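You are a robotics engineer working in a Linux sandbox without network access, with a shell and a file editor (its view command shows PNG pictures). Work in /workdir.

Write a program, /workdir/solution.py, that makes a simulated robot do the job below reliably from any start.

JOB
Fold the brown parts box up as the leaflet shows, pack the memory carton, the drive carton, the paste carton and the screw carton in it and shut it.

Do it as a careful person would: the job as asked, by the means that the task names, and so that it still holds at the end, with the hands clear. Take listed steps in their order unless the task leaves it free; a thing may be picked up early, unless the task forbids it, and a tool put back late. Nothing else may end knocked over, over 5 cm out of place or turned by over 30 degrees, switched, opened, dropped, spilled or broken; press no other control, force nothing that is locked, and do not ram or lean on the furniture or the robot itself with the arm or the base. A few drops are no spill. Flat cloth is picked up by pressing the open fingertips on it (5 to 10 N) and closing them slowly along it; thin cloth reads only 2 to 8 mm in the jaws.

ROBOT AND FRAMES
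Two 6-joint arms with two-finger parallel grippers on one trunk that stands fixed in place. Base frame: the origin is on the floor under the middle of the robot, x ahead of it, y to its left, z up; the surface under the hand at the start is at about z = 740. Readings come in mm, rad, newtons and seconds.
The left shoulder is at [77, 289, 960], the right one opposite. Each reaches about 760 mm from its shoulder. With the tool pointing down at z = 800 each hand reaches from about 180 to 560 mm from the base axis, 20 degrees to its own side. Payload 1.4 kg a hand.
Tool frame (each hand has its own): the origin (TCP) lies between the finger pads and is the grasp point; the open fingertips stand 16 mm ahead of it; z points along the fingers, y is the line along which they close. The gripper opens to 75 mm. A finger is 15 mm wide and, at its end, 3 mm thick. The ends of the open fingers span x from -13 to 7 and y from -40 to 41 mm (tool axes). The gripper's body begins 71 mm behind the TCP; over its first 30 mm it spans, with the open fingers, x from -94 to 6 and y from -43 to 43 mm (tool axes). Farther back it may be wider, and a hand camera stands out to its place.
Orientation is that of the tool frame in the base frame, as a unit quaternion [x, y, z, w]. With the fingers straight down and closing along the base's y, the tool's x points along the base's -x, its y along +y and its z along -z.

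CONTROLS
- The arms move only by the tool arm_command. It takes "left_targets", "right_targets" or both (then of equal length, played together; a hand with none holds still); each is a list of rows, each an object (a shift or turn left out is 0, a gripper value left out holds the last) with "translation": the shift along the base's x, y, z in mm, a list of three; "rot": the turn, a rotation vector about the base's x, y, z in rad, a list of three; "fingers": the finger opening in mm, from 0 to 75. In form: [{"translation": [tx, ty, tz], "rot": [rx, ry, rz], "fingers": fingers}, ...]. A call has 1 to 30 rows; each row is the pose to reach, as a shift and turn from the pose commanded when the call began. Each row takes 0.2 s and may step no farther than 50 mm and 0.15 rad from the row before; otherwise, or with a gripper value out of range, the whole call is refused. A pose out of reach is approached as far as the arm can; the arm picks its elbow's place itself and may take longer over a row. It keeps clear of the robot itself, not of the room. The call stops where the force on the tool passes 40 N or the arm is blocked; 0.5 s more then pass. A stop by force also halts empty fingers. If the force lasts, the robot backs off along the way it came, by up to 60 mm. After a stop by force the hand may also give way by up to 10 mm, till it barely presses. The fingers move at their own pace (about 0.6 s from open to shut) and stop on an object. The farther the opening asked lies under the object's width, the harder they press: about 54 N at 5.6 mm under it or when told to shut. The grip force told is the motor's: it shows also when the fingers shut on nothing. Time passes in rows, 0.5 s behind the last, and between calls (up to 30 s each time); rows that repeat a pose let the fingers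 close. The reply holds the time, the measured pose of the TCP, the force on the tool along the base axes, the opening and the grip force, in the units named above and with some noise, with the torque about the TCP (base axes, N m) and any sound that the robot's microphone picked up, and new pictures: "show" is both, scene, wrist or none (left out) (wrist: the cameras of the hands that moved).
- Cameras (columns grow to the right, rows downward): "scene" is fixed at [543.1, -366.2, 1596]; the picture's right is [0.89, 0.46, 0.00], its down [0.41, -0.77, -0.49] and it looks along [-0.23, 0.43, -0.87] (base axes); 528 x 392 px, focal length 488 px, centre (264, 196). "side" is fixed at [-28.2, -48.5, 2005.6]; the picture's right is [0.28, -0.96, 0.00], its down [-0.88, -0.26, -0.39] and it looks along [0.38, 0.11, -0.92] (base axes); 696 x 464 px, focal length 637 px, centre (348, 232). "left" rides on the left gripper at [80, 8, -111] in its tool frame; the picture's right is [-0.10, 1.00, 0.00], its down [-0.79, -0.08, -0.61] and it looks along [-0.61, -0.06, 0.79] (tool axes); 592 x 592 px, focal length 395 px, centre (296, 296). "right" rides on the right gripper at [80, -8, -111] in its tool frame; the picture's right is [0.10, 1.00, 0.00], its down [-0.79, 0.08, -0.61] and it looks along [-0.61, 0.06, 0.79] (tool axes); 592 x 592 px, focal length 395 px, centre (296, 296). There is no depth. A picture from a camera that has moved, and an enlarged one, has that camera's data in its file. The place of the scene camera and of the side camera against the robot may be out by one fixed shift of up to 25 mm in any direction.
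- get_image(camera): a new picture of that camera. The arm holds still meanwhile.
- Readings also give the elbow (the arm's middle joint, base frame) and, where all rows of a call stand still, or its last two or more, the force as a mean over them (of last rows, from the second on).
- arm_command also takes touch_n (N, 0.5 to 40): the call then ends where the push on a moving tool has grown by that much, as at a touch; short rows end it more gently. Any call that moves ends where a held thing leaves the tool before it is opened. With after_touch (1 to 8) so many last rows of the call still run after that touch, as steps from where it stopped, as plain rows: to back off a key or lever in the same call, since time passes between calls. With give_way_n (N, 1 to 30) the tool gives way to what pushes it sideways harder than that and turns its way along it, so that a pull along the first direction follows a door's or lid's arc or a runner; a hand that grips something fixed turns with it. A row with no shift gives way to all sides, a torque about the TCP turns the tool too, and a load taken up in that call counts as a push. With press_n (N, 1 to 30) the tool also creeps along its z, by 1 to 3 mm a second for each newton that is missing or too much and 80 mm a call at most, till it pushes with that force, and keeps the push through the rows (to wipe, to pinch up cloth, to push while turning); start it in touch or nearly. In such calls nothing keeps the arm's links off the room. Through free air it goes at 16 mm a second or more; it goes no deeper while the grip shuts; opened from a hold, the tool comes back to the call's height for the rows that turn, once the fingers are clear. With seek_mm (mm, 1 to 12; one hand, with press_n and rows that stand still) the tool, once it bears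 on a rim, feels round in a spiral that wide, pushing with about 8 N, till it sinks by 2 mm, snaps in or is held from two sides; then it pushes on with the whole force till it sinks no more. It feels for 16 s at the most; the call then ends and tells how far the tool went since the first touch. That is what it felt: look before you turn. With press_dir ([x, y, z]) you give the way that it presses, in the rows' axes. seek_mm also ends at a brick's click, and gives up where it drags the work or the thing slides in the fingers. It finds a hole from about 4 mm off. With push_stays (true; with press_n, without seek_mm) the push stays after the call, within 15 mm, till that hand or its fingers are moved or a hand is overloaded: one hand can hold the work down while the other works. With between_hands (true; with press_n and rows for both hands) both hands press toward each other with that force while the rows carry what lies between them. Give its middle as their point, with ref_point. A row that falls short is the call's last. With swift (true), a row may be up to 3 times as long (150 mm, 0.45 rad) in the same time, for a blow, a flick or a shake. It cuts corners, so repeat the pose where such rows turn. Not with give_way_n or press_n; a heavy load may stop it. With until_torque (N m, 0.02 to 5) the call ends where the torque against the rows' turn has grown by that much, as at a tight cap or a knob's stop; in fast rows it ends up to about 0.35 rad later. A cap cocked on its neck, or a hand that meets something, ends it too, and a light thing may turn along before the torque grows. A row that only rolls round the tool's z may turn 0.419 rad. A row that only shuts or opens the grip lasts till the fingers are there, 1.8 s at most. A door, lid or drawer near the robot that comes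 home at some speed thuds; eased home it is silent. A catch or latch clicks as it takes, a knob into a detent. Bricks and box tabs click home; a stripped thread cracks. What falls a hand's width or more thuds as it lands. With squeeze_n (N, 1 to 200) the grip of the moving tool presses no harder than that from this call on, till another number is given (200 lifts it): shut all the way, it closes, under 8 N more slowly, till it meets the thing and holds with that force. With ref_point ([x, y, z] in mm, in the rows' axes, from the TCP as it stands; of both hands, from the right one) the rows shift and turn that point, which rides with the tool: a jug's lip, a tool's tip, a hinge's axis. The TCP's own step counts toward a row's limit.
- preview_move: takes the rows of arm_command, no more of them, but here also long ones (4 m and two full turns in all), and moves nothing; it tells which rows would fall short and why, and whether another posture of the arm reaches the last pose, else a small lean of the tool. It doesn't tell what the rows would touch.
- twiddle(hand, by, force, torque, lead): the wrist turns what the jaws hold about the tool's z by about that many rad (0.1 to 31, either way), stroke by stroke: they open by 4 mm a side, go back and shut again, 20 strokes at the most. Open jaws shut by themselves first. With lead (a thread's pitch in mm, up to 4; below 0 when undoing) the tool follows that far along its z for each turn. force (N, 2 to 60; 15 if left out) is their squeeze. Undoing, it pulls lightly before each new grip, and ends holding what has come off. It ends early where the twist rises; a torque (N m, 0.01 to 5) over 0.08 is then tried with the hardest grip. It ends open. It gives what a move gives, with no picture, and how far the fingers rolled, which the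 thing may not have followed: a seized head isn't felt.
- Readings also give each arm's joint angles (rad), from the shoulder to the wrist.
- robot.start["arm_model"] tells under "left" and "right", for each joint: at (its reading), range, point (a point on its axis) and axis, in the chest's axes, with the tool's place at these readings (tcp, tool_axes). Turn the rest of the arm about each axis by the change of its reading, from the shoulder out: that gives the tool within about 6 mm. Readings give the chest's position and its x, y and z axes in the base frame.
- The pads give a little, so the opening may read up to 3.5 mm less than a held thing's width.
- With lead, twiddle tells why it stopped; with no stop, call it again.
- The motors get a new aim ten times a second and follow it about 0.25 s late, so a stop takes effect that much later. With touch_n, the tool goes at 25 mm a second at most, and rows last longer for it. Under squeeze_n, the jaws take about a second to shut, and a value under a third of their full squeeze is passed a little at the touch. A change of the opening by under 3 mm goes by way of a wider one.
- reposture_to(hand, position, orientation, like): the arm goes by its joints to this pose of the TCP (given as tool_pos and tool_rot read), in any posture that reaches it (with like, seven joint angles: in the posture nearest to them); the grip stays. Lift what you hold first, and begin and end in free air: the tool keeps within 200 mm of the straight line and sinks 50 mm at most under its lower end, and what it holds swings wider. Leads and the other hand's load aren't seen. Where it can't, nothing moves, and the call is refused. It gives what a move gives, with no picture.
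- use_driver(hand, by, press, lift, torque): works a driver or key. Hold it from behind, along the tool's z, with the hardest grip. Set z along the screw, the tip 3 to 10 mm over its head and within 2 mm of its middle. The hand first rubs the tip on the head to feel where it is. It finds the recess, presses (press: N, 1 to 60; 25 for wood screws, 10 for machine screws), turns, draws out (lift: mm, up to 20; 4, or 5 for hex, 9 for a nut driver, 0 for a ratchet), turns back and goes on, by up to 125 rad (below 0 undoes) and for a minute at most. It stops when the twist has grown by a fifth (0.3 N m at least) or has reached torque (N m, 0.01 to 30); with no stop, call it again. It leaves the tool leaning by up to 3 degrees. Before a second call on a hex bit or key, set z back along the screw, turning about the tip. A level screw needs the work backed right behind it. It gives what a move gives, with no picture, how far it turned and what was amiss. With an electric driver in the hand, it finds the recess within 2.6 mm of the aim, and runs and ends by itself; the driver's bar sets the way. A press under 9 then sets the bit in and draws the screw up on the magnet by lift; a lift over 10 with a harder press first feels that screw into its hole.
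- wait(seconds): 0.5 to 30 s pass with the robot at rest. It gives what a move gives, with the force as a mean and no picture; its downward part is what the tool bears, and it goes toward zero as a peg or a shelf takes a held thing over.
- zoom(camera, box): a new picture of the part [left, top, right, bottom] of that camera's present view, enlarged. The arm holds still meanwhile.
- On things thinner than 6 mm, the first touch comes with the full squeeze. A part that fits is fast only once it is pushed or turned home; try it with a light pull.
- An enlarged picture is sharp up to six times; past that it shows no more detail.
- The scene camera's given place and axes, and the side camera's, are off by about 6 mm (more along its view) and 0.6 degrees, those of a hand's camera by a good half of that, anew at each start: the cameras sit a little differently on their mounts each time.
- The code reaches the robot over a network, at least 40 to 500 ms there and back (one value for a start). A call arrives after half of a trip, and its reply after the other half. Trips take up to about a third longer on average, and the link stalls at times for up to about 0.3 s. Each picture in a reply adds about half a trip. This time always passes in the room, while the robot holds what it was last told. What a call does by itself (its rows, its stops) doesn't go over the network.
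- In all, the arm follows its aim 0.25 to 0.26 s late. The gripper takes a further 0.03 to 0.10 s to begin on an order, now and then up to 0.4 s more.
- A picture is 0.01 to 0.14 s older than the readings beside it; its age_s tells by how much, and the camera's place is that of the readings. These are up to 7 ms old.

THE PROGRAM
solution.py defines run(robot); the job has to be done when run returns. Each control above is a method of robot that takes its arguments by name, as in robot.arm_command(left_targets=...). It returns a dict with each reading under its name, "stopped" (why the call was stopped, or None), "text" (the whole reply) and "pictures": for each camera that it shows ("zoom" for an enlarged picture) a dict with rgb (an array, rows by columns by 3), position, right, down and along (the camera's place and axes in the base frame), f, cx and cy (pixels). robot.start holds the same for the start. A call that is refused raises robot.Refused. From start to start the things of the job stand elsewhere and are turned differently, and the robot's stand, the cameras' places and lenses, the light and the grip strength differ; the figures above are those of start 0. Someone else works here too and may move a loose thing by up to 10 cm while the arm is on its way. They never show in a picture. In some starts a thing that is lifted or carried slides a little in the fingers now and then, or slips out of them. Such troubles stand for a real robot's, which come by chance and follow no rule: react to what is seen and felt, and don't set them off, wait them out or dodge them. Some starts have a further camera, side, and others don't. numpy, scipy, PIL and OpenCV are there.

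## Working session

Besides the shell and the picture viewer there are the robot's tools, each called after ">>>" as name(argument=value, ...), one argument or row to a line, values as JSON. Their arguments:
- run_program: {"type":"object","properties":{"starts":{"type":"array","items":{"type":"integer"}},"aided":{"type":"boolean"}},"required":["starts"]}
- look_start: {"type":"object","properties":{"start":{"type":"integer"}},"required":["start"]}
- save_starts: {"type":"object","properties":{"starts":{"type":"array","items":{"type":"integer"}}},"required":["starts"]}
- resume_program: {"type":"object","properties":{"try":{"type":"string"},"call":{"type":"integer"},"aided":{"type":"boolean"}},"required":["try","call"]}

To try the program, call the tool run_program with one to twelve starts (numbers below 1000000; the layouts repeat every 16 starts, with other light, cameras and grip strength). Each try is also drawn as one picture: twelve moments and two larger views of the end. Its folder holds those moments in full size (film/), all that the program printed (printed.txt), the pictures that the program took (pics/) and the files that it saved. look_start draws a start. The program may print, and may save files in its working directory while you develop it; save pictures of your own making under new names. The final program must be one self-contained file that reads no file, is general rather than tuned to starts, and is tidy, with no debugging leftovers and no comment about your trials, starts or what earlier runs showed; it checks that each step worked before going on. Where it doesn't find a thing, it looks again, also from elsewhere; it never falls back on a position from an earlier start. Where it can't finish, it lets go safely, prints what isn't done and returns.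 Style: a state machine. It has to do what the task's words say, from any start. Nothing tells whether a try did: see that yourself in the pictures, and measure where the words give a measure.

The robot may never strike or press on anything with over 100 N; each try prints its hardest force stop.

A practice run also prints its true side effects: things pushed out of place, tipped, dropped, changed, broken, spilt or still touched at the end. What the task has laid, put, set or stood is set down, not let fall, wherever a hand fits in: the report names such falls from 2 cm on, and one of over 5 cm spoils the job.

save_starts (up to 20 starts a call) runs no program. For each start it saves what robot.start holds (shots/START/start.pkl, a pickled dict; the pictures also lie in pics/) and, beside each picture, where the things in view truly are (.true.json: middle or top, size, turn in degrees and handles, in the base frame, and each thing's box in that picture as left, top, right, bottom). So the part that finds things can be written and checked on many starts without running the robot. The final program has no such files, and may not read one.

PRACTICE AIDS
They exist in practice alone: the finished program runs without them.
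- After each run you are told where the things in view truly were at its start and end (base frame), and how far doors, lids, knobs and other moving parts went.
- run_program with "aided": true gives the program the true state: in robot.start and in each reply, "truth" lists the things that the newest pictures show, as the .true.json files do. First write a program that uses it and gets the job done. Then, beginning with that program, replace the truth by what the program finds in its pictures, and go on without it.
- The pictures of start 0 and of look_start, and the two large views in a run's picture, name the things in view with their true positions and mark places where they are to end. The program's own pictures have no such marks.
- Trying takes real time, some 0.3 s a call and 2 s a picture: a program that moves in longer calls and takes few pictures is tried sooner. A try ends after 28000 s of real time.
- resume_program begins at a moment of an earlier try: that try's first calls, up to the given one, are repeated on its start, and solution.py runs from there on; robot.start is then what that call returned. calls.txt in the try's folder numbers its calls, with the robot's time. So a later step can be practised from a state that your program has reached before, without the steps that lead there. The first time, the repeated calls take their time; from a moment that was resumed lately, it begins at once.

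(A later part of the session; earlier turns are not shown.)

```bash
cd /workdir && cat src/a_geometry.py src/b_arm.py src/c_view.py
```

```text
"""Fold the brown parts box, pack the four cartons in it and shut it.

Lengths are in mm and angles in degrees, except joint angles and rotation vectors (rad).
A pose is a 4 x 4 matrix. "World" is the base frame with the table top at z = TABLE_Z.
"""
import math

import cv2
import numpy as np
from scipy.spatial.transform import Rotation

TABLE_Z = 740.0
TIP = 16.0  # the fingertips stand this far ahead of the TCP
FINGERTIPS = (0.0, 0.0, TIP)
HANDS = ("left", "right")
X, Y, Z = np.eye(3)
DOWN = np.diag([-1.0, 1.0, -1.0])


class Trouble(Exception):
    """A step could not be done or did not have its effect."""


# ---------------------------------------------------------------- geometry

def vec(*values):
    return np.array(values, float)


def unit(v):
    v = np.asarray(v, float)
    return v / (np.linalg.norm(v, axis=-1, keepdims=True) + 1e-12)


def sind(angle):
    return np.sin(np.radians(angle))


def cosd(angle):
    return np.cos(np.radians(angle))


def wrap(angle, period=360.0):
    return (angle + period / 2) % period - period / 2


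def from_rotvec(v):
    return cv2.Rodrigues(np.array(v, float))[0]


def to_rotvec(rot):
    return Rotation.from_matrix(rot).as_rotvec()


def angle_of(m):
    return math.degrees(math.acos(max(-1.0, min(1.0, (np.trace(m[:3, :3]) - 1) / 2))))


def turn(axis, angle):
    return from_rotvec(unit(axis) * np.radians(angle))


def pose(position=(0, 0, 0), rot=np.eye(3)):
    m = np.eye(4)
    m[:3, :3] = rot
    m[:3, 3] = position
    return m


def inverse(m):
    return pose(-m[:3, :3].T @ m[:3, 3], m[:3, :3].T)


def apply(m, points):
    return np.asarray(points, float) @ m[:3, :3].T + m[:3, 3]


def about(point, rot):
    """The pose that turns space by rot about a point."""
    point = np.asarray(point, float)
    return pose(point - rot @ point, rot)


def nudge(six):
    """A pose from a shift and a rotation vector in degrees."""
    return pose(six[:3], from_rotvec(np.radians(six[3:6])))


def on_table(x, y, yaw):
    return pose((x, y, TABLE_Z), turn(Z, yaw))


def heading(v):
    return float(np.degrees(np.arctan2(v[1], v[0])))


def blend(a, b, share):
    rot = from_rotvec(share * to_rotvec(b[:3, :3] @ a[:3, :3].T)) @ a[:3, :3]
    return pose(a[:3, 3] + share * (b[:3, 3] - a[:3, 3]), rot)


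def attitude(yaw, lean=0.0, toward=0.0):
    """Fingers down, turned by yaw, then leant so that they point toward a heading."""
    return turn(vec(sind(toward), -cosd(toward), 0), lean) @ turn(Z, yaw) @ DOWN


def tip_at(point, rot, spot=FINGERTIPS):
    """The tool pose that puts a spot of the tool (by default the fingertips) on a point."""
    return pose(np.asarray(point, float) - rot @ np.asarray(spot, float), rot)


def lowest_tip(tool, width=0.0):
    """The height of the lowest corner of the fingers' ends."""
    return apply(tool, block((-4, 4), (-width / 2 - 3, width / 2 + 3), (TIP,)))[:, 2].min()


def block(xs, ys, zs):
    return np.array([(x, y, z) for x in xs for y in ys for z in zs], float)


def jacobian(function, x, step=0.01):
    value = function(x)
    return value, np.array([(function(x + step * e) - value) / step for e in np.eye(len(x))]).T


# ---------------------------------------------------------------- arms

class Arm:
    """Kinematics of one arm, and how its true pose differs from the one that it reads."""

    JOINTS = [0, 1, 3, 4, 5, 6]
    # Spread of the errors: joint offsets, base shift, camera mount, sag under the arm's weight.
    SPREAD = vec(0.7, 0.7, 0.7, 3, 3, 3, 20, 20, 12, 3, 3, 6, 0.4, 0.4, 0.4, 0.5, 0.5, 0.5)
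    STIFFNESS = vec(350, 400, 330, 13, 13.5, 9)  # of the joints, N m / rad
    SHOULDER, UPPER, FORE, CRANK, WRIST = 20.0, 264.0, 252.3, 0.2402, 73.9
    HAND = vec(44.0, 0.0, 166.3)  # the TCP as seen from the middle of the wrist

    def __init__(self, side, start):
        model = start["arm_model"][side]
        points = np.array(model["point"]) + start["chest position"]
        self.side = side
        self.base = np.round(vec(*points[0, :2], points[1, 2]))
        self.limits = np.array(model["range"])[self.JOINTS]
        self.errors = np.zeros(len(self.SPREAD))
        self.note(start)
        self.home = self.commanded = self.reading
        self.opening = self.width
        self.doubt = 0.0  # how little the commanded pose is known, after a call was cut short
        self.mount = inverse(self.reading) @ camera_pose(start["pictures"][side])

    def note(self, reply):
        side = self.side
        self.reading = pose(reply[side + "_tool_pos"],
                            Rotation.from_quat(reply[side + "_tool_rot"]).as_matrix())
        self.force = np.array(reply[side + "_force"])
        self.width = reply[side + "_grip_width"]

    def skeleton(self, q):
        """The places of shoulder, elbow, wrist pitch and wrist, and the tool's pose."""
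        out = vec(math.cos(q[0]), -math.sin(q[0]), 0)
        across = vec(-out[1], out[0], 0)
        pitch = q[1] + q[2] + q[3]
        points = [self.base + self.SHOULDER * out]
        for length, angle in ((self.UPPER, q[1]), (self.FORE, q[1] + q[2] - self.CRANK), (self.WRIST, pitch)):
            link = math.sin(angle) * out + math.cos(angle) * Z
            points.append(points[-1] + length * link)
        x = math.cos(pitch) * out - math.sin(pitch) * Z
        y = math.sin(q[4]) * across + math.cos(q[4]) * link
        z = math.sin(q[4]) * link - math.cos(q[4]) * across
        rot = np.array([math.cos(q[5]) * x - math.sin(q[5]) * y, math.sin(q[5]) * x + math.cos(q[5]) * y, z]).T
        return np.array(points), pose(points[-1] + rot @ self.HAND, rot)

    def forward(self, q):
        return self.skeleton(q)[1]

    def joints(self, tool):
        """Joint angles for a tool pose; beyond its reach the arm is stretched out."""
        x, _, z = tool[:3, :3].T
        wrist = apply(tool, -self.HAND) - self.base
        out = unit(wrist * (1, 1, 0))
        pitch = math.atan2(z @ out, z[2]) % (2 * np.pi)
        ahead = wrist @ out - self.SHOULDER - self.WRIST * math.sin(pitch)
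        up = wrist[2] - self.WRIST * math.cos(pitch)
        bend = (ahead ** 2 + up ** 2 - self.UPPER ** 2 - self.FORE ** 2) / (2 * self.UPPER * self.FORE)
        bend = math.acos(max(-1.0, min(1.0, bend)))
        lift = math.atan2(ahead, up) - math.atan2(self.FORE * math.sin(bend),
                                                  self.UPPER + self.FORE * math.cos(bend))
        unrolled = math.cos(pitch) * out - math.sin(pitch) * Z
        return vec(-math.atan2(out[1], out[0]), lift, bend + self.CRANK, pitch - lift - bend - self.CRANK,
                   math.acos(max(-1.0, min(1.0, z[0] * out[1] - z[1] * out[0]))),
                   math.atan2(tool[:3, 1] @ unrolled, x @ unrolled))

    def offsets(self, q, errors):
        hand = (self.WRIST + 36 * math.sin(q[4])) * math.sin(q[1] + q[2] + q[3])
        fore = hand + self.FORE * math.sin(q[1] + q[2] - self.CRANK)
        levers = vec((fore + self.UPPER * math.sin(q[1])) / 400, fore / 300, hand / 150)
        return np.radians(errors[:6] + vec(0, *(errors[15:18] * levers), 0, 0))

    def true_pose(self, q, errors=None):
        """Where the tool truly is when the joints read q."""
        errors = self.errors if errors is None else errors
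        return pose(errors[6:9]) @ self.forward(q + self.offsets(q, errors))

    def joints_for(self, target):
        """The joint readings that put the tool at a true pose."""
        q = self.joints(pose(-self.errors[6:9]) @ target)
        return q - self.offsets(q - np.radians(self.errors[:6]), self.errors)

    def room(self, target):
        """How far the joints stay from their ends at a true pose; below 0 it is out of reach."""
        read = self.joints_for(target)
        both = np.array([read, read + self.offsets(read, self.errors)])
        return min((both - self.limits[:, 0]).min(), (self.limits[:, 1] - both).min(), both[:, 2].min() - 0.42)

    def slopes(self, q, spot):
        """How a spot of the tool moves with each joint."""
        return jacobian(lambda angles: apply(self.forward(angles), spot), q, 1e-4)[1]

    def pushing(self, target, force, spot=FINGERTIPS):
        """The pose to ask for so that a spot of the tool, held up at target, pushes with a force."""
        q = self.joints_for(target)
        give = np.asarray(force, float) @ self.slopes(q, spot) / 1000 / self.STIFFNESS
        return target @ inverse(self.forward(q)) @ self.forward(q + give)

    @property
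    def actual(self):
        return self.true_pose(self.joints(self.reading))

    @property
    def aim(self):
        return self.true_pose(self.joints(self.commanded))


class Rig:
    """Moves the hands through true poses and takes the pictures."""

    def __init__(self, robot):
        self.robot = robot
        self.arms = {side: Arm(side, robot.start) for side in HANDS}
        self.scene = robot.start["pictures"]["scene"]
        self.scene_fix = np.eye(4)
        self.heard = ""

    def rows(self, ways, step, swing):
        """Cut ways into rows of (pose as read, opening). A waypoint is a pose, an opening or both."""
        arms = self.arms
        now = {side: (arms[side].aim, arms[side].opening) for side in ways}
        rows = {side: [] for side in ways}
        for index in range(max(map(len, ways.values()))):
            goals, count = {}, 1
            for side, way in ways.items():
                target, opening = now[side]
                point = way[index] if index < len(way) else ()
                for item in point if isinstance(point, tuple) else (point,):
                    if np.ndim(item):
                        target = item
                    else:
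                        opening = float(item)
                goals[side] = target, opening
                change = inverse(now[side][0]) @ target
                count = max(count, np.linalg.norm(change[:3, 3]) / step, angle_of(change) / swing)
            count = math.ceil(count - 1e-6)
            for side, (target, opening) in goals.items():
                for k in range(1, count + 1):
                    between = blend(now[side][0], target, k / count)
                    if arms[side].room(between) < min(0.0, arms[side].room(now[side][0]) - 1e-3):
                        raise Trouble(f"the {side} hand can't reach {np.round(target[:3, 3])}")
                    rows[side].append((arms[side].forward(arms[side].joints_for(between)), opening))
            now = goals
        return rows

    def move(self, ways, step=35.0, swing=7.5, rest=0, **options):
        """Play the hands' ways together. Returns whether they ran to their ends."""
        rows = self.rows(ways, step, swing)
        rows = {side: way + way[-1:] * rest for side, way in rows.items()}
        for first in range(0, len(next(iter(rows.values()))), 30):
            if not self.send({side: way[first:first + 30] for side, way in rows.items()}, options):
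                return False
        return True

    def send(self, rows, options):
        call = dict(options)
        for side, way in rows.items():
            origin = self.arms[side].commanded
            call[side + "_targets"] = [
                {"translation": (target[:3, 3] - origin[:3, 3]).tolist(),
                 "rot": to_rotvec(target[:3, :3] @ origin[:3, :3].T).tolist(),
                 "fingers": float(np.clip(opening, 0, 75))} for target, opening in way]
        reply = self.robot.arm_command(**call)
        self.heard += reply["text"]
        whole = not reply["stopped"] and "out of reach" not in reply["text"]
        for side, arm in self.arms.items():
            arm.note(reply)
            if side in rows:
                arm.commanded, arm.opening = rows[side][-1]
            if reply["stopped"] or (side in rows and not whole):
                arm.commanded, arm.doubt = arm.reading, 1.0
        return whole

    def swing_way(self, side, begin, end):
        """Poses from one to another with the joints turning evenly, the tips no lower than the ends."""
        arm = self.arms[side]
        first, last = arm.joints_for(begin), arm.joints_for(end)
        lowest = min(apply(begin, FINGERTIPS)[2], apply(end, FINGERTIPS)[2])
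        for count in range(1, 90):
            way = [arm.true_pose(q) for q in np.linspace(first, last, count + 1)]
            changes = [inverse(a) @ b for a, b in zip(way, way[1:])]
            if all(np.linalg.norm(c[:3, 3]) < 33 and angle_of(c) < 7.4 for c in changes):
                break
        raised = [pose(Z * max(0.0, lowest - apply(p, FINGERTIPS)[2])) @ p for p in way]
        return [a if arm.room(a) >= 0 else b for a, b in zip(raised, way)][1:]

    def travel(self, side, target, opening=None, height=75.0):
        """Rise to a height over the table, cross over and come down to a pose in free air."""
        arm = self.arms[side]

        def above(low):
            high = pose(Z * max(0.0, TABLE_Z + height - apply(low, FINGERTIPS)[2])) @ low
            outward = np.cross(high[:3, 3] - arm.base, Z)
            for lean in range(0, 40, 3):
                leant = about(apply(high, FINGERTIPS), turn(outward, lean)) @ high
                if arm.room(leant) >= min(0.05, arm.room(low)):
                    return leant
            return high

        begin, end = above(arm.aim), above(target)
        opening = arm.opening if opening is None else opening
        way = [begin] + [(p, opening) for p in self.swing_way(side, begin, end)] + [target]
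        if not self.move({side: way}):
            raise Trouble(f"the {side} hand was stopped on its way")
        if arm.doubt > 0.2:
            arm.commanded = blend(arm.commanded, arm.reading, arm.doubt)
            arm.doubt /= 1 + arm.doubt

    def hand_view(self, side):
        arm = self.arms[side]
        picture = self.robot.get_image(camera=side)["pictures"][side]
        arm.reading = camera_pose(picture) @ inverse(arm.mount)
        view = View(picture, arm.actual @ arm.mount @ nudge(arm.errors[9:15]), side)
        view.hide_robot(self.arms)
        return view

    def scene_view(self, centre=None, size=None):
        """The scene camera's picture, or an enlarged part of it, size wide around a point."""
        where = camera_pose(self.scene) @ self.scene_fix
        if centre is None:
            picture = self.robot.get_image(camera="scene")["pictures"]["scene"]
        else:
            whole = vec(*self.scene["rgb"].shape[1::-1])
            pixel, depth = View(self.scene, where).project(centre)
            half = whole / 2 * min(1.0, size * self.scene["f"] / depth / whole[1])
            pixel = np.clip(pixel, half, whole - half)
            box = [int(round(v)) for v in (*(pixel - half), *(pixel + half))]
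            picture = self.robot.zoom(camera="scene", box=box)["pictures"]["zoom"]
        view = View(picture, where)
        view.hide_robot(self.arms)
        return view


# ---------------------------------------------------------------- pictures

def camera_pose(picture):
    axes = np.c_[picture["right"], picture["down"], picture["along"]]
    return pose(picture["position"], Rotation.from_matrix(axes).as_matrix())


def gripper_solids(width):
    """Convex pieces of a gripper in its tool frame; the last two are its motor and its camera."""
    sections = ((16, -5, 3), (-8, -28, 7), (-36, -56, 18), (-48, -94, 23), (-62, -94, 23))
    solids = []
    for sign in (-1, 1):
        rings = [block((back, 6.5), (sign * width / 2, sign * (width / 2 + thick)), (z,))
                 for z, back, thick in sections]
        solids += [np.r_[a, b] for a, b in zip(rings, rings[1:])]
    reach = max(43, width / 2 + 23)
    return solids + [block((-94, 6), (-reach, reach), (-66, -57)), block((-94, 6), (-43, 43), (-82, -62)),
                     block((-74, -15), (-29, 29), (-185, -82)), block((-15, 100), (-20, 20), (-130, -100))]


class View:
    """A picture with the true pose of its camera."""

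    def __init__(self, picture, where, side=None):
        self.rgb = picture["rgb"]
        self.pose = where
        self.side = side
        self.f = picture["f"]
        self.centre = vec(picture["cx"], picture["cy"]) - 0.5
        self.smooth = cv2.GaussianBlur(self.rgb.astype(np.float32), (0, 0), 0.7)
        red, _, blue = cv2.split(self.smooth)
        self.brown = (red - blue) / (red + blue + 20)
        self.clear = np.ones(self.rgb.shape[:2], np.uint8)

    def project(self, points):
        """Pixels and depths of world points."""
        return self.project_local(apply(inverse(self.pose), points))

    def project_local(self, points):
        depth = points[..., 2]
        return self.centre + self.f * points[..., :2] / np.maximum(depth, 5.0)[..., None], depth

    def on_level(self, pixels, z):
        """The world points at height z that these pixels show."""
        pixels = (np.asarray(pixels, float) - self.centre) / self.f
        rays = np.concatenate([pixels, np.ones_like(pixels[..., :1])], -1) @ self.pose[:3, :3].T
        return self.pose[:3, 3] + rays * ((z - self.pose[2, 3]) / np.minimum(rays[..., 2:], -1e-3))

    def hide_robot(self, arms):
        """Mark the pixels that the arms cover."""
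        for side, arm in arms.items():
            own, tool = side == self.side, arm.actual
            solids = [apply(tool, solid) for solid in gripper_solids(arm.width)]
            if own:
                solids = solids[:-2]
            else:
                joints = arm.skeleton(arm.joints(tool))[0]
                ball = block((-32, 32), (-32, 32), (-32, 32))
                solids += [np.r_[a + ball, b + ball] for a, b in zip(joints, joints[1:])]
            for solid in solids:
                pixels, depth = self.project(solid)
                if (depth > 15).sum() > 2:
                    hull = cv2.convexHull(np.clip(pixels[depth > 15], -9000, 9000).astype(np.int32))
                    cv2.fillConvexPoly(self.clear, hull, 0)
                    rim = (4 if own else 8) * self.f / max(depth.mean(), 100)
                    cv2.polylines(self.clear, [hull], True, 0, int(rim) + 1)

    @staticmethod
    def sample(image, pixels, border=cv2.BORDER_REPLICATE):
        grid = np.asarray(pixels, np.float32)
        flat = grid.reshape(len(grid), -1, 2)
        values = cv2.remap(image, flat[..., 0], flat[..., 1], cv2.INTER_LINEAR, borderMode=border)
        return values.reshape(grid.shape[:-1] + image.shape[2:])

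    def shows(self, points):
        pixels, depth = self.project(points)
        return (depth > 25) & (self.sample(self.clear, pixels, cv2.BORDER_CONSTANT) > 0)

    def from_above(self, image, xs, ys, z):
        """An image laid out on a level grid (rows along y), and where the grid is in view."""
        grid = np.stack([*np.meshgrid(xs, ys), np.full((len(ys), len(xs)), z)], -1)
        return self.sample(image, self.project(grid)[0]), self.shows(grid)
```

```bash
cd /workdir && cat src/d_box.py src/dev.py
```

```text
# ---------------------------------------------------------------- the box

CARD = 3.0  # thickness of the board


def mirrored(half):
    return half + [(-u, v) for u, v in reversed(half)]


def die_cut():
    """The panels as name: (parent, point on the crease, axis that folds it up, outline).

    The box frame has its origin under the middle of the floor, x toward the right side and
    y toward the lid.
    """
    panels = {
        "floor": (None, None, None, mirrored([(86.7, -71.5), (86.7, 71.5)])),
        "front wall": ("floor", (0, -71.5), -X, mirrored([(86.2, -120.5), (86.2, -71.5)])),
        "wall top": ("front wall", (0, -120.5), -X, mirrored([(82.5, -127.5), (82.5, -120.5)])),
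        "inner wall": ("wall top", (0, -127.5), -X, mirrored(
            [(29, -172.7), (31, -175.8), (63, -175.8), (65, -172.7), (80.5, -172.7), (82.5, -127.5)])),
        "back wall": ("floor", (0, 71.5), X, mirrored([(86.4, 71.5), (86.4, 121)])),
        "lid": ("back wall", (0, 121), X, mirrored([(81.5, 121), (81.5, 253)])),
        "lid flap": ("lid", (0, 253), X, mirrored([(76.5, 253), (65.5, 294)])),
    }
    for side, s in (("left", -1), ("right", 1)):
        ear = [(89.5, 68), (134, 68), (134, 104.5), (123.5, 125), (89.5, 125)]
        wing = [(81.5, 128), (92, 131), (101, 138.5), (113, 153), (122.5, 173), (122.5, 231), (81.5, 246)]
        for name, parent, crease, axis, outline in (
                ("side", "floor", (86.7, 0), -s * Y, [(86.7, -68), (135.5, -68), (135.5, 68), (86.7, 68)]),
                ("front ear", side + " side", (0, -68), -X, [(u, -v) for u, v in reversed(ear)]),
                ("back ear", side + " side", (0, 68), X, ear),
                ("lid wing", "lid", (81.5, 0), -s * Y, wing)):
            panels[f"{side} {name}"] = (parent, (s * crease[0], crease[1]), axis,
                                        [(s * u, v) for u, v in outline[::s]])
    return panels


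PANELS = die_cut()
SLOTS = [[(a, -62), (b, -62), (b, -66.5), (a, -66.5)] for a, b in ((29, 65.5), (-65.5, -29))]


def cut_edges(spacing=4.0):
    """Points along the blank's cut edges: place, outward normal and panel of each."""
    points, normals, owners = [], [], []
    for name, (_, _, _, outline) in PANELS.items():
        creases = [(vec(*at), axis[:2]) for other, (parent, at, axis, _) in PANELS.items()
                   if parent and name in (other, parent)]
        for ring in [outline] + (SLOTS if name == "floor" else []):
            for a, b in zip(np.array(ring, float), np.roll(np.array(ring, float), -1, 0)):
                length, along = np.linalg.norm(b - a), unit(b - a)
                out = vec(along[1], -along[0])
                if length < 8 or any(abs(out @ axis) + abs((a - at) @ out) < 0.01 for at, axis in creases):
                    continue
                for distance in np.linspace(3, length - 3, max(2, int(length / spacing))):
                    points.append((*(a + distance * along), 0))
                    normals.append((*out, 0))
                    owners.append(name)
    return np.array(points), np.array(normals), np.array(owners)


EDGE_POINTS, EDGE_NORMALS, EDGE_OWNERS = cut_edges()


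def panel_poses(angles):
    """For each panel, the pose that takes its points on the flat blank into the box frame."""
    poses = {"floor": np.eye(4)}
    for name, (parent, crease, axis, _) in PANELS.items():
        if parent:
            fold = from_rotvec(axis * np.radians(angles.get(name, 0.0)))
            poses[name] = poses[parent] @ about((*crease, CARD / 2), fold)
    return poses


def match_blank(view, centre, reach, yaws, cell=4.0):
    """Where the flat blank's outline fits a picture best: (score, x, y, yaw)."""
    half = int(330 / cell)
    span = np.arange(-half - int(reach / cell), half + int(reach / cell) + 1) * cell
    brown, seen = view.from_above(view.brown, centre[0] + span, centre[1] + span, TABLE_Z + CARD)
    brown = cv2.GaussianBlur(np.clip(brown, -0.1, 0.3), (0, 0), 1.5)
    seen = cv2.erode(seen.astype(np.uint8), np.ones((5, 5), np.uint8))
    slope = np.dstack([cv2.Sobel(brown, cv2.CV_32F, 1, 0), cv2.Sobel(brown, cv2.CV_32F, 0, 1)])
    slope *= seen[..., None]
    best = (-np.inf,)
    for yaw in yaws:
        shape = np.zeros((2 * half + 1,) * 2, np.float32)
        for _, _, _, outline in PANELS.values():
            corners = np.array(outline) @ turn(Z, yaw)[:2, :2].T / cell + half
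            cv2.fillPoly(shape, [np.round(corners).astype(np.int32)], 1.0)
        pattern = np.dstack([cv2.Sobel(shape, cv2.CV_32F, 1, 0), cv2.Sobel(shape, cv2.CV_32F, 0, 1)])
        _, score, _, (column, row) = cv2.minMaxLoc(cv2.matchTemplate(slope, pattern, cv2.TM_CCORR))
        best = max(best, (score, centre[0] + span[column + half], centre[1] + span[row + half], yaw))
    return best


def sight_blank(view, guess, searches=(24, 16, 12, 8, 6, 4, 4)):
    """Fit the flat blank's edges. Returns its pose in the camera's frame, the weight matrix of
    that pose (for a nudge of the camera) and how many edge points agree with it."""
    seen = inverse(view.pose) @ guess
    for search in searches:
        points = EDGE_POINTS.copy()
        points[((inverse(seen)[:3, 3] - points) * EDGE_NORMALS).sum(1) < 0, 2] = CARD
        local = apply(seen, points)
        pixels, depth = view.project_local(local)
        along = view.project_local(apply(seen, points + np.cross(EDGE_NORMALS, Z)))[0] - pixels
        across = unit(np.c_[along[:, 1], -along[:, 0]])
        steps = np.arange(-search - 1, search + 1.1, 0.5)
        profile = view.sample(view.brown, pixels[:, None] + steps[:, None] * across[:, None])
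        drop, steps = profile[:, :-4] - profile[:, 4:], steps[2:-2]
        pick = (drop * (1 - 0.4 * np.abs(steps) / search)).argmax(1)
        found = pixels + across * steps[pick, None]
        use = ((depth > 30) & (drop[np.arange(len(pick)), pick] > 0.06)
               & (view.sample(view.clear, found, cv2.BORDER_CONSTANT) > 0))
        if use.sum() < 20:
            return seen, np.zeros((6, 6)), 0

        def misses(six):
            moved = view.project_local(apply(nudge(six), local[use]))[0]
            return ((moved - found[use]) * across[use]).sum(1)

        six = np.zeros(6)
        for _ in range(5):
            miss, slope = jacobian(misses, six)
            weighted = slope.T / (1 + (6 * miss / search) ** 2)
            six -= np.linalg.solve(weighted @ slope + 0.02 * np.eye(6), weighted @ miss)
        seen = nudge(six) @ seen
    good = np.abs(miss) < 1.2
    spread = 4 * np.linalg.inv(slope[good].T @ slope[good] + 1e-4 * np.eye(6))
    spread += np.diag(vec(0.8, 0.8, 0.8, 0.2, 0.2, 0.2) ** 2)
    return seen, np.linalg.cholesky(np.linalg.inv(spread)).T, int(good.sum())


def finger_peaks(width):
    """The points of the two fingers that stand highest in the hand's picture."""
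    return block((4.5,), (-width / 2 - 2, width / 2 + 2), (17.0,))


def sight_fingers(arm, views):
    """The rays to the open fingers' peaks, which stay dark in all pictures, or None."""
    light = np.max([view.smooth[..., 0] for view in views], axis=0)
    view, peaks = views[0], []
    expected = view.project_local(apply(inverse(arm.mount), finger_peaks(arm.width)))[0]
    for pixel in expected:
        corner = np.round(pixel - (45, 40)).astype(int)
        patch = light[corner[1]:corner[1] + 85, corner[0]:corner[0] + 90]
        behind, finger = np.median(patch[:40]), np.percentile(patch[-12:], 6)
        dark = (patch < 0.45 * behind + 0.55 * finger).astype(np.uint8)
        _, labels, stats, _ = cv2.connectedComponentsWithStats(dark)
        if behind < 1.4 * finger or len(stats) < 2:
            return None
        rows, columns = np.nonzero(labels == 1 + stats[1:, cv2.CC_STAT_AREA].argmax())
        peaks.append(corner + vec(columns[rows <= rows.min() + 2].mean(), rows.min() - 0.5))
    shifts = peaks - expected
    if np.abs(shifts).max() > 34 or (np.abs(shifts[0] - shifts[1]) > (36, 7)).any():
        return None
    return (peaks - view.centre) / view.f


def calibrate(arms, sightings, fingers, touches, place):
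    """Find both arms' errors and the flat blank's place from what the hands saw and felt."""
    count = len(Arm.SPREAD)

    def split(x):
        return {side: x[3 + i * count:3 + (i + 1) * count] * Arm.SPREAD for i, side in enumerate(HANDS)}

    def misses(x):
        errors, blank, out = split(x), on_table(*x[:3]), [x[3:], (x[:3] - place) / 100]
        for side, arm in arms.items():
            out.append((arm.true_pose(arm.joints(arm.home), errors[side]) - arm.home)[:3, 3] / 5)
        for side, width, rays in fingers:
            peaks = apply(inverse(arms[side].mount @ nudge(errors[side][9:15])), finger_peaks(width))
            out.append((peaks[:, :2] / peaks[:, 2:] - rays).ravel() / vec(0.002, 0.005, 0.002, 0.005))
        for side, q in touches:
            out.append([(lowest_tip(arms[side].true_pose(q, errors[side])) - TABLE_Z - CARD) / 0.5])
        for side, q, seen, weight in sightings:
            arm, error = arms[side], errors[side]
            gap = inverse(arm.true_pose(q, error) @ arm.mount @ nudge(error[9:15])) @ blank @ inverse(seen)
            out.append(weight @ np.r_[gap[:3, 3], np.degrees(cv2.Rodrigues(gap[:3, :3])[0].ravel())])
        return np.concatenate(out)

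    x = np.concatenate([place] + [arms[side].errors / Arm.SPREAD for side in HANDS])
    first = len(x) + 6 + 4 * len(fingers) + len(touches)
    for tolerance in (100, 10, 4, 4):
        miss, slope = jacobian(misses, x)
        size = np.linalg.norm(miss[first:].reshape(-1, 6), axis=1)
        weighted = slope.T * np.r_[np.ones(first), np.repeat(1 / (1 + (size / tolerance) ** 2), 6)]
        x = x - np.linalg.solve(weighted @ slope, weighted @ miss)
    for side, errors in split(x).items():
        arms[side].errors = errors
    return x[:3], np.r_[size, miss[len(x) + 6:first]]


# ---- development helpers
import pickle, base64, traceback, time
from scipy.optimize import nnls
np.set_printoptions(precision=1, suppress=True, linewidth=200)
LOG=open('log.txt','w')
def log(*a): print(*a,file=LOG,flush=True)
SHORT={'left side':'LS','right side':'RS','left front ear':'LF','right front ear':'RF','left back ear':'LB','right back ear':'RB','front wall':'FW','wall top':'WT','inner wall':'IW','back wall':'BW','lid':'LID','lid flap':'FL','left lid wing':'LW','right lid wing':'RW'}
def _cyl(a,b,r):
    z=unit(b-a);x=unit(np.cross(z,[.3,.5,.8]));y=np.cross(z,x);t=np.arange(10)*36
    c=r*(cosd(t)[:,None]*x+sind(t)[:,None]*y); return np.r_[a+c,b+c]
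def _solids(a,q,w):
    P,T=a.skeleton(q); g=gripper_solids(w); n=vec(math.sin(q[0]),math.cos(q[0]),0); d=unit(P[3]-P[2]); x5=-np.cross(n,d); p5=P[3]+39.5*x5
    return {'f1':apply(T,np.concatenate(g[:4])),'f2':apply(T,np.concatenate(g[4:8])),'body':apply(T,g[9]),
     'mot':_cyl(apply(T,(-44.5,0,-82)),apply(T,(-44.5,0,-190)),29),'j5':_cyl(p5-5*x5,p5+55*x5,32),'j4':_cyl(P[2]-35*n,P[2]+35*n,31),
     'br':np.r_[_cyl(p5-5*x5,p5+20*x5,30),_cyl(P[2]-30*n,P[2]+30*n,25)],'fore':_cyl(P[1],P[2],36),'cam':_cyl(apply(T,(-15,0,-112)),apply(T,(95,0,-118)),12)}
def _dist(A,B):
    M=np.r_[np.c_[A.T,-B.T],[np.r_[np.ones(len(A)),np.zeros(len(B))]*1e4],[np.r_[np.zeros(len(A)),np.ones(len(B))]*1e4]]; c=A.mean(0); M[:3,:len(A)]-=c[:,None]; M[:3,len(A):]+=c[:,None]
    return nnls(M,vec(0,0,0,1e4,1e4))[1]
def _gap(SA,SB):
    c=sorted((np.linalg.norm(A[:,None]-B[None],axis=2).min()-(100 if 'fore' in (a,b) else 0),a,b) for a,A in SA.items() for b,B in SB.items())[:24]
    return min((round(_dist(SA[a],SB[b])),a,b) for _,a,b in c)
def _felt(a,cmd,rd):
    q=a.joints(rd); w=1/vec(1,1.2,1,.1,.1,.05)
    return np.linalg.lstsq(a.slopes(q,FINGERTIPS).T/1000*w[:,None],(a.joints(cmd)-q)*a.STIFFNESS*w*vec(1,1,1,1,1,1),rcond=None)[0]
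def _i(v): return '('+','.join(f'{x:.0f}' for x in v)+')'
def _f(v): return '('+','.join(f'{x:.1f}' for x in v)+')'
class Spy:
    def __init__(s,robot): s.r=robot; s.start=robot.start; s.Refused=robot.Refused; s.n=0; s.truth={}; s.rig=None; s.box=None; s.quiet=False
    def __getattr__(s,name):
        def call(**kw):
            r=getattr(s.r,name)(**kw); s.n+=1; s.last=r
            if name=='arm_command':
                for h in HANDS:
                    if h+'_targets' in kw and s.rig and not s.quiet:
                        a=s.rig.arms[h]; w=kw[h+'_targets'][-1]; c=pose(a.commanded[:3,3]+w['translation'],from_rotvec(w['rot'])@a.commanded[:3,:3])
                        rd=pose(r[h+'_tool_pos'],Rotation.from_quat(r[h+'_tool_rot']).as_matrix())
                        t=apply(a.true_pose(a.joints(rd)),(0,0,TIP))
                        if s.box: t=apply(inverse(s.box()),t)
                        log(f" #{s.n} {r['clock']:.0f}s {h[0]} tip{_f(t)} lag{_i(rd[:3,3]-c[:3,3])} F{_i(r[h+'_force'])} g{r[h+'_grip_width']}")
                for l in r['text'].split('\n'):
                    if not l.startswith(('clock','left_','right_','chest','left joints','right joints','hardest','stops so')): log(f'   !#{s.n}',l[:170])
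            if r.get('pictures') and r.get('truth'):
                for t in r['truth']: s.truth[t['name'].replace('brown parts box ','')]=t
                now={t['name'][16:]:t['now'] for t in r['truth'] if 'now' in t}
                if not s.quiet: log(f' #{s.n} T',*[f"{v}={now[k]:.0f}" for k,v in SHORT.items() if abs(now.get(k,0))>1.5],*[_i(t['centre']+[t['yaw'],t['tilt']]) for t in r['truth'] if t['name']=='brown parts box'])
            return r
        return call
    def peek(s,cam,c,P,size):
        d=np.asarray(P,float)-c['position']; z=d@c['along']
        x=c['cx']+c['f']*(d@c['right'])/z; y=c['cy']+c['f']*(d@c['down'])/z; w=size*c['f']/z/2; hh=w*c['cy']/c['cx']
        r=s.zoom(camera=cam,box=[max(0,int(x-w)),max(0,int(y-hh)),int(min(2*c['cx'],x+w)),int(min(2*c['cy'],y+hh))])
        cv2.imwrite(f'p{s.n:03d}.jpg',r['pictures']['zoom']['rgb'][...,::-1]); return r
def save_state(job,spy):
    r=job.rig.robot; job.rig.robot=None
    def plain(o): return ('obj',type(o).__name__,{k:plain(v) for k,v in o.__dict__.items() if not callable(v)}) if type(o).__name__ in globals() and hasattr(o,'__dict__') else {k:plain(v) for k,v in o.items()} if isinstance(o,dict) else [plain(v) for v in o] if isinstance(o,list) else ('zeros',o.shape) if isinstance(o,np.ndarray) and o.ndim==3 and o.size>1e5 else o
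    import zlib
    open(f'state_{spy.n}.pkl','wb').write(zlib.compress(pickle.dumps((plain(job),spy.n)))); job.rig.robot=r
    log('STATE',spy.n)
def load_state(spy):
    def build(o):
        if isinstance(o,tuple) and len(o)==3 and isinstance(o[0],str) and o[0]=='obj':
            x=object.__new__(globals()[o[1]]); x.__dict__.update({k:build(v) for k,v in o[2].items()}); return x
        if isinstance(o,tuple) and len(o)==2 and isinstance(o[0],str) and o[0]=='zeros': return np.zeros(o[1],np.uint8)
        return {k:build(v) for k,v in o.items()} if isinstance(o,dict) else [build(v) for v in o] if isinstance(o,list) else o
    import zlib
    d,spy.n=pickle.loads(zlib.decompress(base64.b64decode(STATE))); job=build(d); job.rig.robot=spy; spy.rig=job.rig
    return job
```

```bash
cd /workdir && cat exp/e1.py exp/e2.py exp/keep.py go.sh show.sh build.sh lib.py srch.py s2.py
```

```text
def level(angle): return vec(cosd(angle),sind(angle),0)
def across(out,cam,along,inward=0):
    l=np.cross(Z,level(out))*cam
    return turn(np.cross(Z,level(out)),inward)@attitude(heading(-l),along,heading(l))
def moment(angle,length): return 4.5*length/136*(4.4+min(angle,24)+0.41*max(0,angle-24))
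class Job:
    @property
    def B(j): return on_table(*j.place)
    def at(j,p,R,spot=FINGERTIPS): return j.B@tip_at(p,R,spot)
    def push(j,h,p,R,F,spot=FINGERTIPS): return j.rig.arms[h].pushing(j.at(p,R,spot),j.B[:3,:3]@F,spot)
    def peek(j,p=(0,0,20),size=420,cam='side'): j.rig.robot.peek(cam,j.cams[cam],apply(j.B,p),size)
    def true_place(j):
        spy=j.rig.robot; q=spy.quiet; spy.quiet=True; spy.truth.pop('brown parts box',0); spy.get_image(camera='scene'); spy.quiet=q; t=spy.truth
        a=[np.array(x['axis']) for x in spy.last['truth'] if x['name'].endswith(('wall','box lid','wall top','lid flap'))]; return vec(*t['brown parts box']['centre'][:2],heading(a[0]*np.sign(a[0][0])) if a else t['brown parts box']['yaw'])
    def sync(j): j.place=j.true_place()+j.off; log('place',j.place)
    def park(j,h): j.rig.travel(h,pose((290,280 if h=='left' else -230,900),DOWN))
    def hold(j,h,p,R,F=(0,0,-25)):
        p=vec(*p,3); j.rig.travel(h,j.at(p+6*Z,R),0); j.rig.move({h:[j.at(p,R),j.push(h,p,R,(0,0,-3)),j.push(h,p-Z,R,F)]},step=10); j.held=(h,p-Z,R)
    def brace(j,F): h,p,R=j.held; j.rig.move({h:[j.push(h,p,R,F)]},step=10)
    def unhold(j): h,p,R=j.held; j.rig.move({h:[j.at(p,R),j.at(p+15*Z,R)]},step=12)
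    def lift(j,h,d=15):
        a=j.rig.arms[h]; j.rig.move({h:[a.actual,pose((0,0,d))@a.actual]},step=12)
    def slide(j,h,p,R,goal):
        a=j.rig.arms[h]; p=vec(*p,3); j.rig.travel(h,j.at(p+6*Z,R),70); j.rig.move({h:[j.push(h,p,R,(0,0,-8))]},step=5)
        grip=inverse(j.B)@a.actual; G=on_table(*goal)@grip; aim=G
        for _ in range(2):
            j.rig.move({h:[a.pushing(aim,(0,0,-8))]},step=10,swing=3); e=G[:3,3]-a.actual[:3,3]; aim=pose(e*(1,1,0))@aim
        j.lift(h); j.sync()
    def fold(j,h,c,out,width,length,R,top,look=None,w=55,N=9):
        o=level(out); s=np.sign((R@Y)@o); c=vec(*c,1.5); a=j.rig.arms[h]
        spot=(5*np.sign(-(R@X)[2].round(2)),s*w/2,TIP); p=c+o*width-1.5*Z
        def arc(t,share=1):
            r=width-12*np.clip((t-45)/45,0,1); rad=o*cosd(t)+Z*sind(t); tan=-o*sind(t)+Z*cosd(t)
            return j.push(h,c+r*rad-1.5*tan,R,share*(tan*moment(t,length)/(width if t<90 else r)*0.8-rad*np.interp(t,(28,45,80),(N,2.5,0))),spot)
        for k in range(4):
            j.rig.travel(h,j.at(p+5*o+8*Z,R,spot),w,height=75 if k==0 else 30)
            j.rig.move({h:[j.at(p+5*o,R,spot),j.push(h,p+5*o-3*Z,R,-5*Z,spot)]},step=6)
            dz=np.clip(apply(inverse(j.B)@a.actual,spot)[2],-3,3)*Z
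            j.rig.move({h:[j.push(h,p+dz,R,-6*Z-5*o,spot)]},step=10)
            j.rig.move({h:[j.push(h,p+dz+5*Z,R,-6*o,spot)]},step=2.5)
            j.rig.move({h:[arc(10),arc(20),arc(28),arc(36),arc(45)]},step=11)
            got=apply(inverse(j.B)@a.actual,spot); lag=(got-apply(inverse(j.B)@a.aim,spot))@o; log('dz',dz[2].round(1),got,lag.round(1))
            if lag>7: break
        j.rig.move({h:[arc(t) for t in np.linspace(45,top,int((top-45)/10)+2)[1:]]},step=14,rest=1)
        if look is not None: j.peek(look,300)
        back=[arc(top-15,0.4),arc(top-30,0),arc(max(top*0.59-16,20),0)]
        j.rig.move({h:back+[pose((0,0,25))@back[-1]]},step=20)
        if look is not None: j.peek(look,300)
    def ear(j,h,su,sv,R,top=150):
        name=('left' if su<0 else 'right'); pts=[]
        for t in np.r_[-20,np.linspace(0,top,11),top-25,top-50,top-85]:
            P=panel_poses({name+' side':63+min(max(t,0),90)/90*12,name+(' front ear' if sv<0 else ' back ear'):t})[name+(' front ear' if sv<0 else ' back ear')]
            p=apply(P,(su*(86.7+20),sv*(68+42),-5-8*max(0,1-abs(t)/60))); n=P[:3,2]*(1,1,0); p[2]=np.clip(p[2],18,34)
            pts.append(j.push(h,p,R,n*moment(t,45)/42*(t>0 and len(pts)<12)))
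        j.rig.travel(h,pts[0],0); j.rig.move({h:pts[1:]},step=14)
    def roll(j,h,u,R,w=50,look=True):
        s=np.sign((R@Y)[1]); spot=(3,s*(w/2+1.5),TIP); a=j.rig.arms[h]
        def pt(fw,T,extra=0):
            P=panel_poses({'front wall':fw,'wall top':T/2,'inner wall':T/2})['inner wall']
            edge=apply(P,(u,-172.7,0)); face=apply(P,(u,-127.5-34,0)); k=np.clip((fw+T-70)/40,0,1)
            p=(1-k)*(edge-vec(0,4+extra,12))+k*face
            top=apply(P,(u,-124,1.5)); r=p-top; Fv=0 if extra else 4*min(1,fw/80)
            Fz=0 if T<45 else np.clip((Fv*r[2]-moment(T/2,165))/max(r[1],20),-14,0)
            return j.push(h,p,R,(0,Fv,Fz),spot)
        j.rig.travel(h,pt(20,0,8),w)
        for part in ([(30,3),(45,10),(60,17),(75,28),(88,42),(91,55)],[(91,70),(91,85),(91,100)],[(91,115),(91,135)]):
            j.rig.move({h:[pt(*x) for x in part]},step=14)
            if look: j.peek((-40,-70,25),200,'side')
        j.rig.move({h:[(j.push(h,(u,-55,28),R,(0,3,-8)),34),(j.push(h,(u,-67,24),R,(0,4,-2)),8),0,0]},step=4)
        j.peek((-40,-70,25),200,'side')
        j.rig.move({h:[j.at((u,-68,24),R),30,30,j.at((u,-68,70),R)]},step=10)
def setup(robot):
    spy=Spy(robot)
    if STATE: j=load_state(spy); spy.box=lambda:j.B; return j,spy
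    j=Job(); j.rig=rig=Rig(spy); spy.rig=rig; j.cams={c:{k:v for k,v in robot.start['pictures'][c].items() if k!='rgb'} for c in('scene','side') if c in robot.start['pictures']}
    spy.quiet=True
    rig.move({'left':[pose((330,200,960),DOWN)],'right':[pose((300,-300,950),DOWN)]})
    v=rig.hand_view('left'); m=match_blank(v,(430,200),180,range(-36,37,3))
    j.place=np.array(m[1:]); S=[]; TO=[]; FI=[]
    views={'left':[((-90,20,200),0,0,0),((-20,30,150),-70,0,0),((-40,60,150),50,0,0),((0,-50,110),-20,25,-60),((0,-40,70),-60,10,180),((10,90,110),10,25,20),((-70,-40,70),-80,15,-90)],
           'right':[((-70,-100,150),30,15,60),((0,-130,110),90,15,90),((-30,-60,110),0,30,70),((20,-60,120),60,35,50),((-70,-100,80),70,15,0),((30,-110,80),140,25,70)]}
    touches={'left':[((-70,30),attitude(-80)),((50,30),attitude(60,15,-60))],'right':[((-30,-100),attitude(30,15,0)),((20,-40),attitude(60,30,60))]}
    for h in HANDS:
        a=rig.arms[h]; V=[]
        for k,(p,yaw,lean,to) in enumerate(views[h]):
            try: rig.travel(h,j.at(p,attitude(yaw,lean,to)),75)
            except Trouble as e: log(e); continue
            v=rig.hand_view(h); g=j.place; V.append(v)
            if k<2: g=match_blank(v,g,70,g[2]+np.arange(-10,11,2))[1:]
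            seen,W,n=sight_blank(v,on_table(*g))
            if n>80: S.append((h,a.joints(a.reading),seen,W))
            j.place,size=calibrate(rig.arms,S,FI,TO,j.place)
        rays=sight_fingers(a,V); log('rays',None if rays is None else rays.ravel()*v.f)
        if rays is not None: FI.append((h,a.width,rays))
        j.place,size=calibrate(rig.arms,S,FI,TO,j.place)
        log(h,j.place,a.errors,size)
        for p,R in touches[h]:
            rig.travel(h,j.at((*p,14),R),0); out=[]
            for z in np.arange(6,-14,-3):
                rig.move({h:[j.at((*p,z),R)]},rest=1); out.append(_f((lowest_tip(a.actual)-743,a.force[2])))
                if a.force[2]>9: break
            log('touch',*out); j.lift(h)
        j.park(h)
    pickle.dump((S,FI,{h:a for h,a in rig.arms.items()} and None),open('cal.pkl','wb'))
    j.off=j.place-j.true_place(); log('off',j.off); spy.box=lambda:j.B; spy.quiet=False
    save_state(j,spy)
    return j,spy
def run(robot):
    j,spy=setup(robot); rig=j.rig; spy.quiet=True
    j.hold('right',(10,-50),attitude(20,45,90),(-2,0,-26))
    h='left'; a=rig.arms[h]; o=-X
    def ang():
        spy.truth.pop('left side',0); j.peek((-90,50,20),120,'side'); t=spy.truth
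        return t.get('left side',{}).get('now')
    R=across(180,1,30,5.5); w=55; s=np.sign((R@Y)@o); spot=(5*np.sign(-(R@X)[2].round(2)),s*w/2,TIP); c=vec(-86.7,45,1.5)
    def arc(t,f=0):
        rad=o*cosd(t)+Z*sind(t); tan=-o*sind(t)+Z*cosd(t); return j.push(h,c+37*rad-1.5*tan,R,tan*f,spot)
    rig.travel(h,arc(40),w)
    for top,f,wait in ((118,2.5,0),(118,2.5,0),(118,2.5,0),(118,2.5,5),(118,2.5,30),(118,2.5,30)):
        rig.move({h:[arc(60),arc(80,f/2),arc(100,f),arc(top,f)]},step=14); m=ang(); lag=_f((a.actual-a.aim)[:3,3])
        if wait: spy.wait(seconds=wait); m=(m,ang())
        rig.move({h:[arc(100,0),arc(80),arc(50)]},step=14); log(top,f,wait,m,lag,'rest',ang())
    spy.wait(seconds=30); log(ang())
def run(robot):
    j,spy=setup(robot); rig=j.rig; spy.quiet=True
    j.hold('right',(-30,-50),attitude(20,45,90),(4,0,-26))
    j.fold('left',(86.7,45),0,48.8,136,across(0,1,-30,5.5),117)
    j.park('left'); j.unhold(); j.park('right'); j.sync(); save_state(j,spy)
    j.hold('left',(-20,35),attitude(-20,45,-90),(0,-2,-22))
    j.ear('right',-1,-1,attitude(-30,15,60))
    j.ear('right',1,-1,attitude(-60,25,60))
    j.park('right'); j.sync(); save_state(j,spy)
    j.fold('right',(-15,-71.5),-90,101,172,across(-90,-1,-35,5.5),70,N=5)
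    j.park('right'); spy.quiet=False; j.peek((0,-60,20),250,'scene'); j.sync(); save_state(j,spy)
    j.roll('right',-15,across(-90,-1,-35,0))
    j.park('right'); j.peek((0,-60,20),250,'scene'); j.sync(); save_state(j,spy)
#!/bin/bash
cd /workdir; cat exp/e1.py exp/e2.py > exp/x.py; ./build.sh exp/x.py ${1:+$(ls runs/$1*/state_$2.pkl)}
#!/bin/bash
cd /workdir; rm -f pics/m.png; R=${3:-$(ls -d runs/* | tail -1)}; cat $R/log.txt | cut -c1-220 | uniq; python3 mont.py ${1:-3} ${2:-480} $R/p[0-9]*.jpg
#!/bin/bash
# build.sh experiment.py [state.pkl]
cd /workdir
cat src/[a-z]_*.py src/dev.py > solution.py
if [ -n "$2" ]; then echo "STATE='$(base64 -w0 $2)'" >> solution.py; else echo "STATE=None" >> solution.py; fi
cat $1 >> solution.py
python3 -m py_compile solution.py
import glob,pickle
for _f_ in sorted(glob.glob('/workdir/src/[a-z]_*.py'))+['/workdir/src/dev.py']: exec(compile(open(_f_).read().replace("open('log.txt','w')","__import__('sys').stdout"),_f_,'exec'))
def start(i): return pickle.load(open(f'/workdir/shots/{i}/start.pkl','rb'))
__all__=[k for k in globals() if not k.startswith('__')]
from lib import *
import itertools,sys
st=start(4); A={h:Arm(h,st) for h in HANDS}
def across(out,cam,along,inward=0):
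    # closing axis along 'out'; cam=+1: camera to the left of out ; along: lean so tips point toward camera side (+)
    o=vec(cosd(out),sind(out),0); l=np.cross(Z,o)*cam
    return turn(np.cross(Z,o),inward)@attitude(heading(-l),along,heading(l))
def foldq(arm,B,c,out,w,R,top=170):
    o=vec(cosd(out),sind(out),0); Q=[];room=9
    spot=(0,np.sign((R@Y)@o)*(w+2)/2,TIP)
    for a in (0,45,90,130,top):
        r=w-10*min(1,a/90); t=-o*sind(a)+Z*cosd(a); F=4*t if a>50 else -5*o
        T=B@tip_at(c+r*(o*cosd(a)+Z*sind(a)),R,spot); P=arm.pushing(T,B[:3,:3]@F,spot)
        room=min(room,arm.room(T),arm.room(P)); Q.append(_solids(arm,arm.joints(P),50))
    return room,Q
def holdq(arm,B,p,R,f=22):
    T=B@tip_at(p,R); P=arm.pushing(T,(0,0,-f)); S=_solids(arm,arm.joints(T),0)
    low=min(v[:,2].min() for k,v in S.items() if k not in('f1','f2'))-740
    return min(arm.room(T),arm.room(P)),[S,_solids(arm,arm.joints(P),0)],low
def gap(Q1,Q2): return min(_gap(a,b) for a in Q1 for b in Q2)
if __name__=='__main__':
  for yaw in (-10,0,10):
    Bs=[on_table(x,150,yaw) for x in (370,435)]
    for name,c,out in (('LS',vec(-86.7,30,0),180),('RS',vec(86.7,30,0),0)):
        print(yaw,name,[(cam,al,[round(foldq(A['left'],B,c,out,49,across(out,cam,al,3))[0],2) for B in Bs]) for cam in(-1,1) for al in(-30,-15,0,15,30) if min(foldq(A['left'],B,c,out,49,across(out,cam,al,3))[0] for B in Bs)>0].__repr__().replace('np.float64',''))
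    for name,c,out in (('IW',vec(0,-127,0),-90),('FW',vec(0,-45,20),-90)):
        print(yaw,name,[(cam,al,[round(foldq(A['right'],B,c,out,49,across(out,cam,al,3),130)[0],2) for B in Bs]) for cam in(-1,1) for al in(-45,-30,-15,0,15,30) if min(foldq(A['right'],B,c,out,49,across(out,cam,al,3),130)[0] for B in Bs)>0].__repr__().replace('np.float64',''))
    print('hold',[(le,to,[round(float(holdq(A['right'],B,(0,-40,3),attitude(to,le,to))[0]),2) for B in Bs]) for le in (20,30,40) for to in (50,80)])
from srch import *
from lib import *
Bs=[on_table(x,y,0) for x,y in ((370,150),(444,150))]
def wayq(arm,B,pts,R,w=0):
    T=[B@tip_at(p,R) for p in pts]; return min(arm.room(t) for t in T),[_solids(arm,arm.joints(t),w) for t in T]
def fmt(r): return str(r).replace('np.float64','').replace('np.int64','')
def best(name,wh,pts,H,cands,w=0,n=4):
    res=[]
    for key,R in cands:
        if min(A[wh].room(B@tip_at(p,R)) for B in Bs for p in pts)<0.15: continue
        W=[wayq(A[wh],B,pts,R,w) for B in Bs]; g=min(gap(a[1],h[1]) for a,h in zip(W,H)); room=min(a[0] for a in W)
        res.append((min(g[0],70)+min(room,0.3)*100-key[1]*0.3,g,round(room,2),key))
    for r in sorted(res,reverse=True)[:n]: print(name,fmt(r[1:]))
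def ear(su,sv): return [(su*(95-44*sind(t)),sv*(68+44*cosd(t)),24) for t in (-25,45,100,150)]
C=[((y,l,t),attitude(y,l,t)) for y in range(-150,181,30) for l in (0,15,25) for t in (range(-180,180,30) if l else [0])]
if __name__=='__main__':
  H=[holdq(A['right'],B,(0,-50,3),attitude(20,45,90),25) for B in Bs]
  best('LB','left',ear(-1,1),H,C); best('RB','left',ear(1,1),H,C)
  for p,key in (((0,35),(-20,45,-90)),((40,35),(-20,45,-90)),((40,35),(-90,35,-90)),((40,35),(-40,45,-110))):
    H=[holdq(A['left'],B,(*p,3),attitude(*key),25) for B in Bs]; print(p,key,fmt([(round(h[0],2),round(h[2])) for h in H]))
    best('LF','right',ear(-1,-1),H,C,n=2); best('RF','right',ear(1,-1),H,C,n=2)
    for u in (0,-40): best(f'FW{u}','right',[(u,-160,0),(u,-68,55),(u,-55,25)],H,[((c,abs(al),al,i),across(-90,c,al,i)) for c in(-1,1) for al in (-45,-30,-15,0,15,30,45) for i in (0,-15)],75,2)
```

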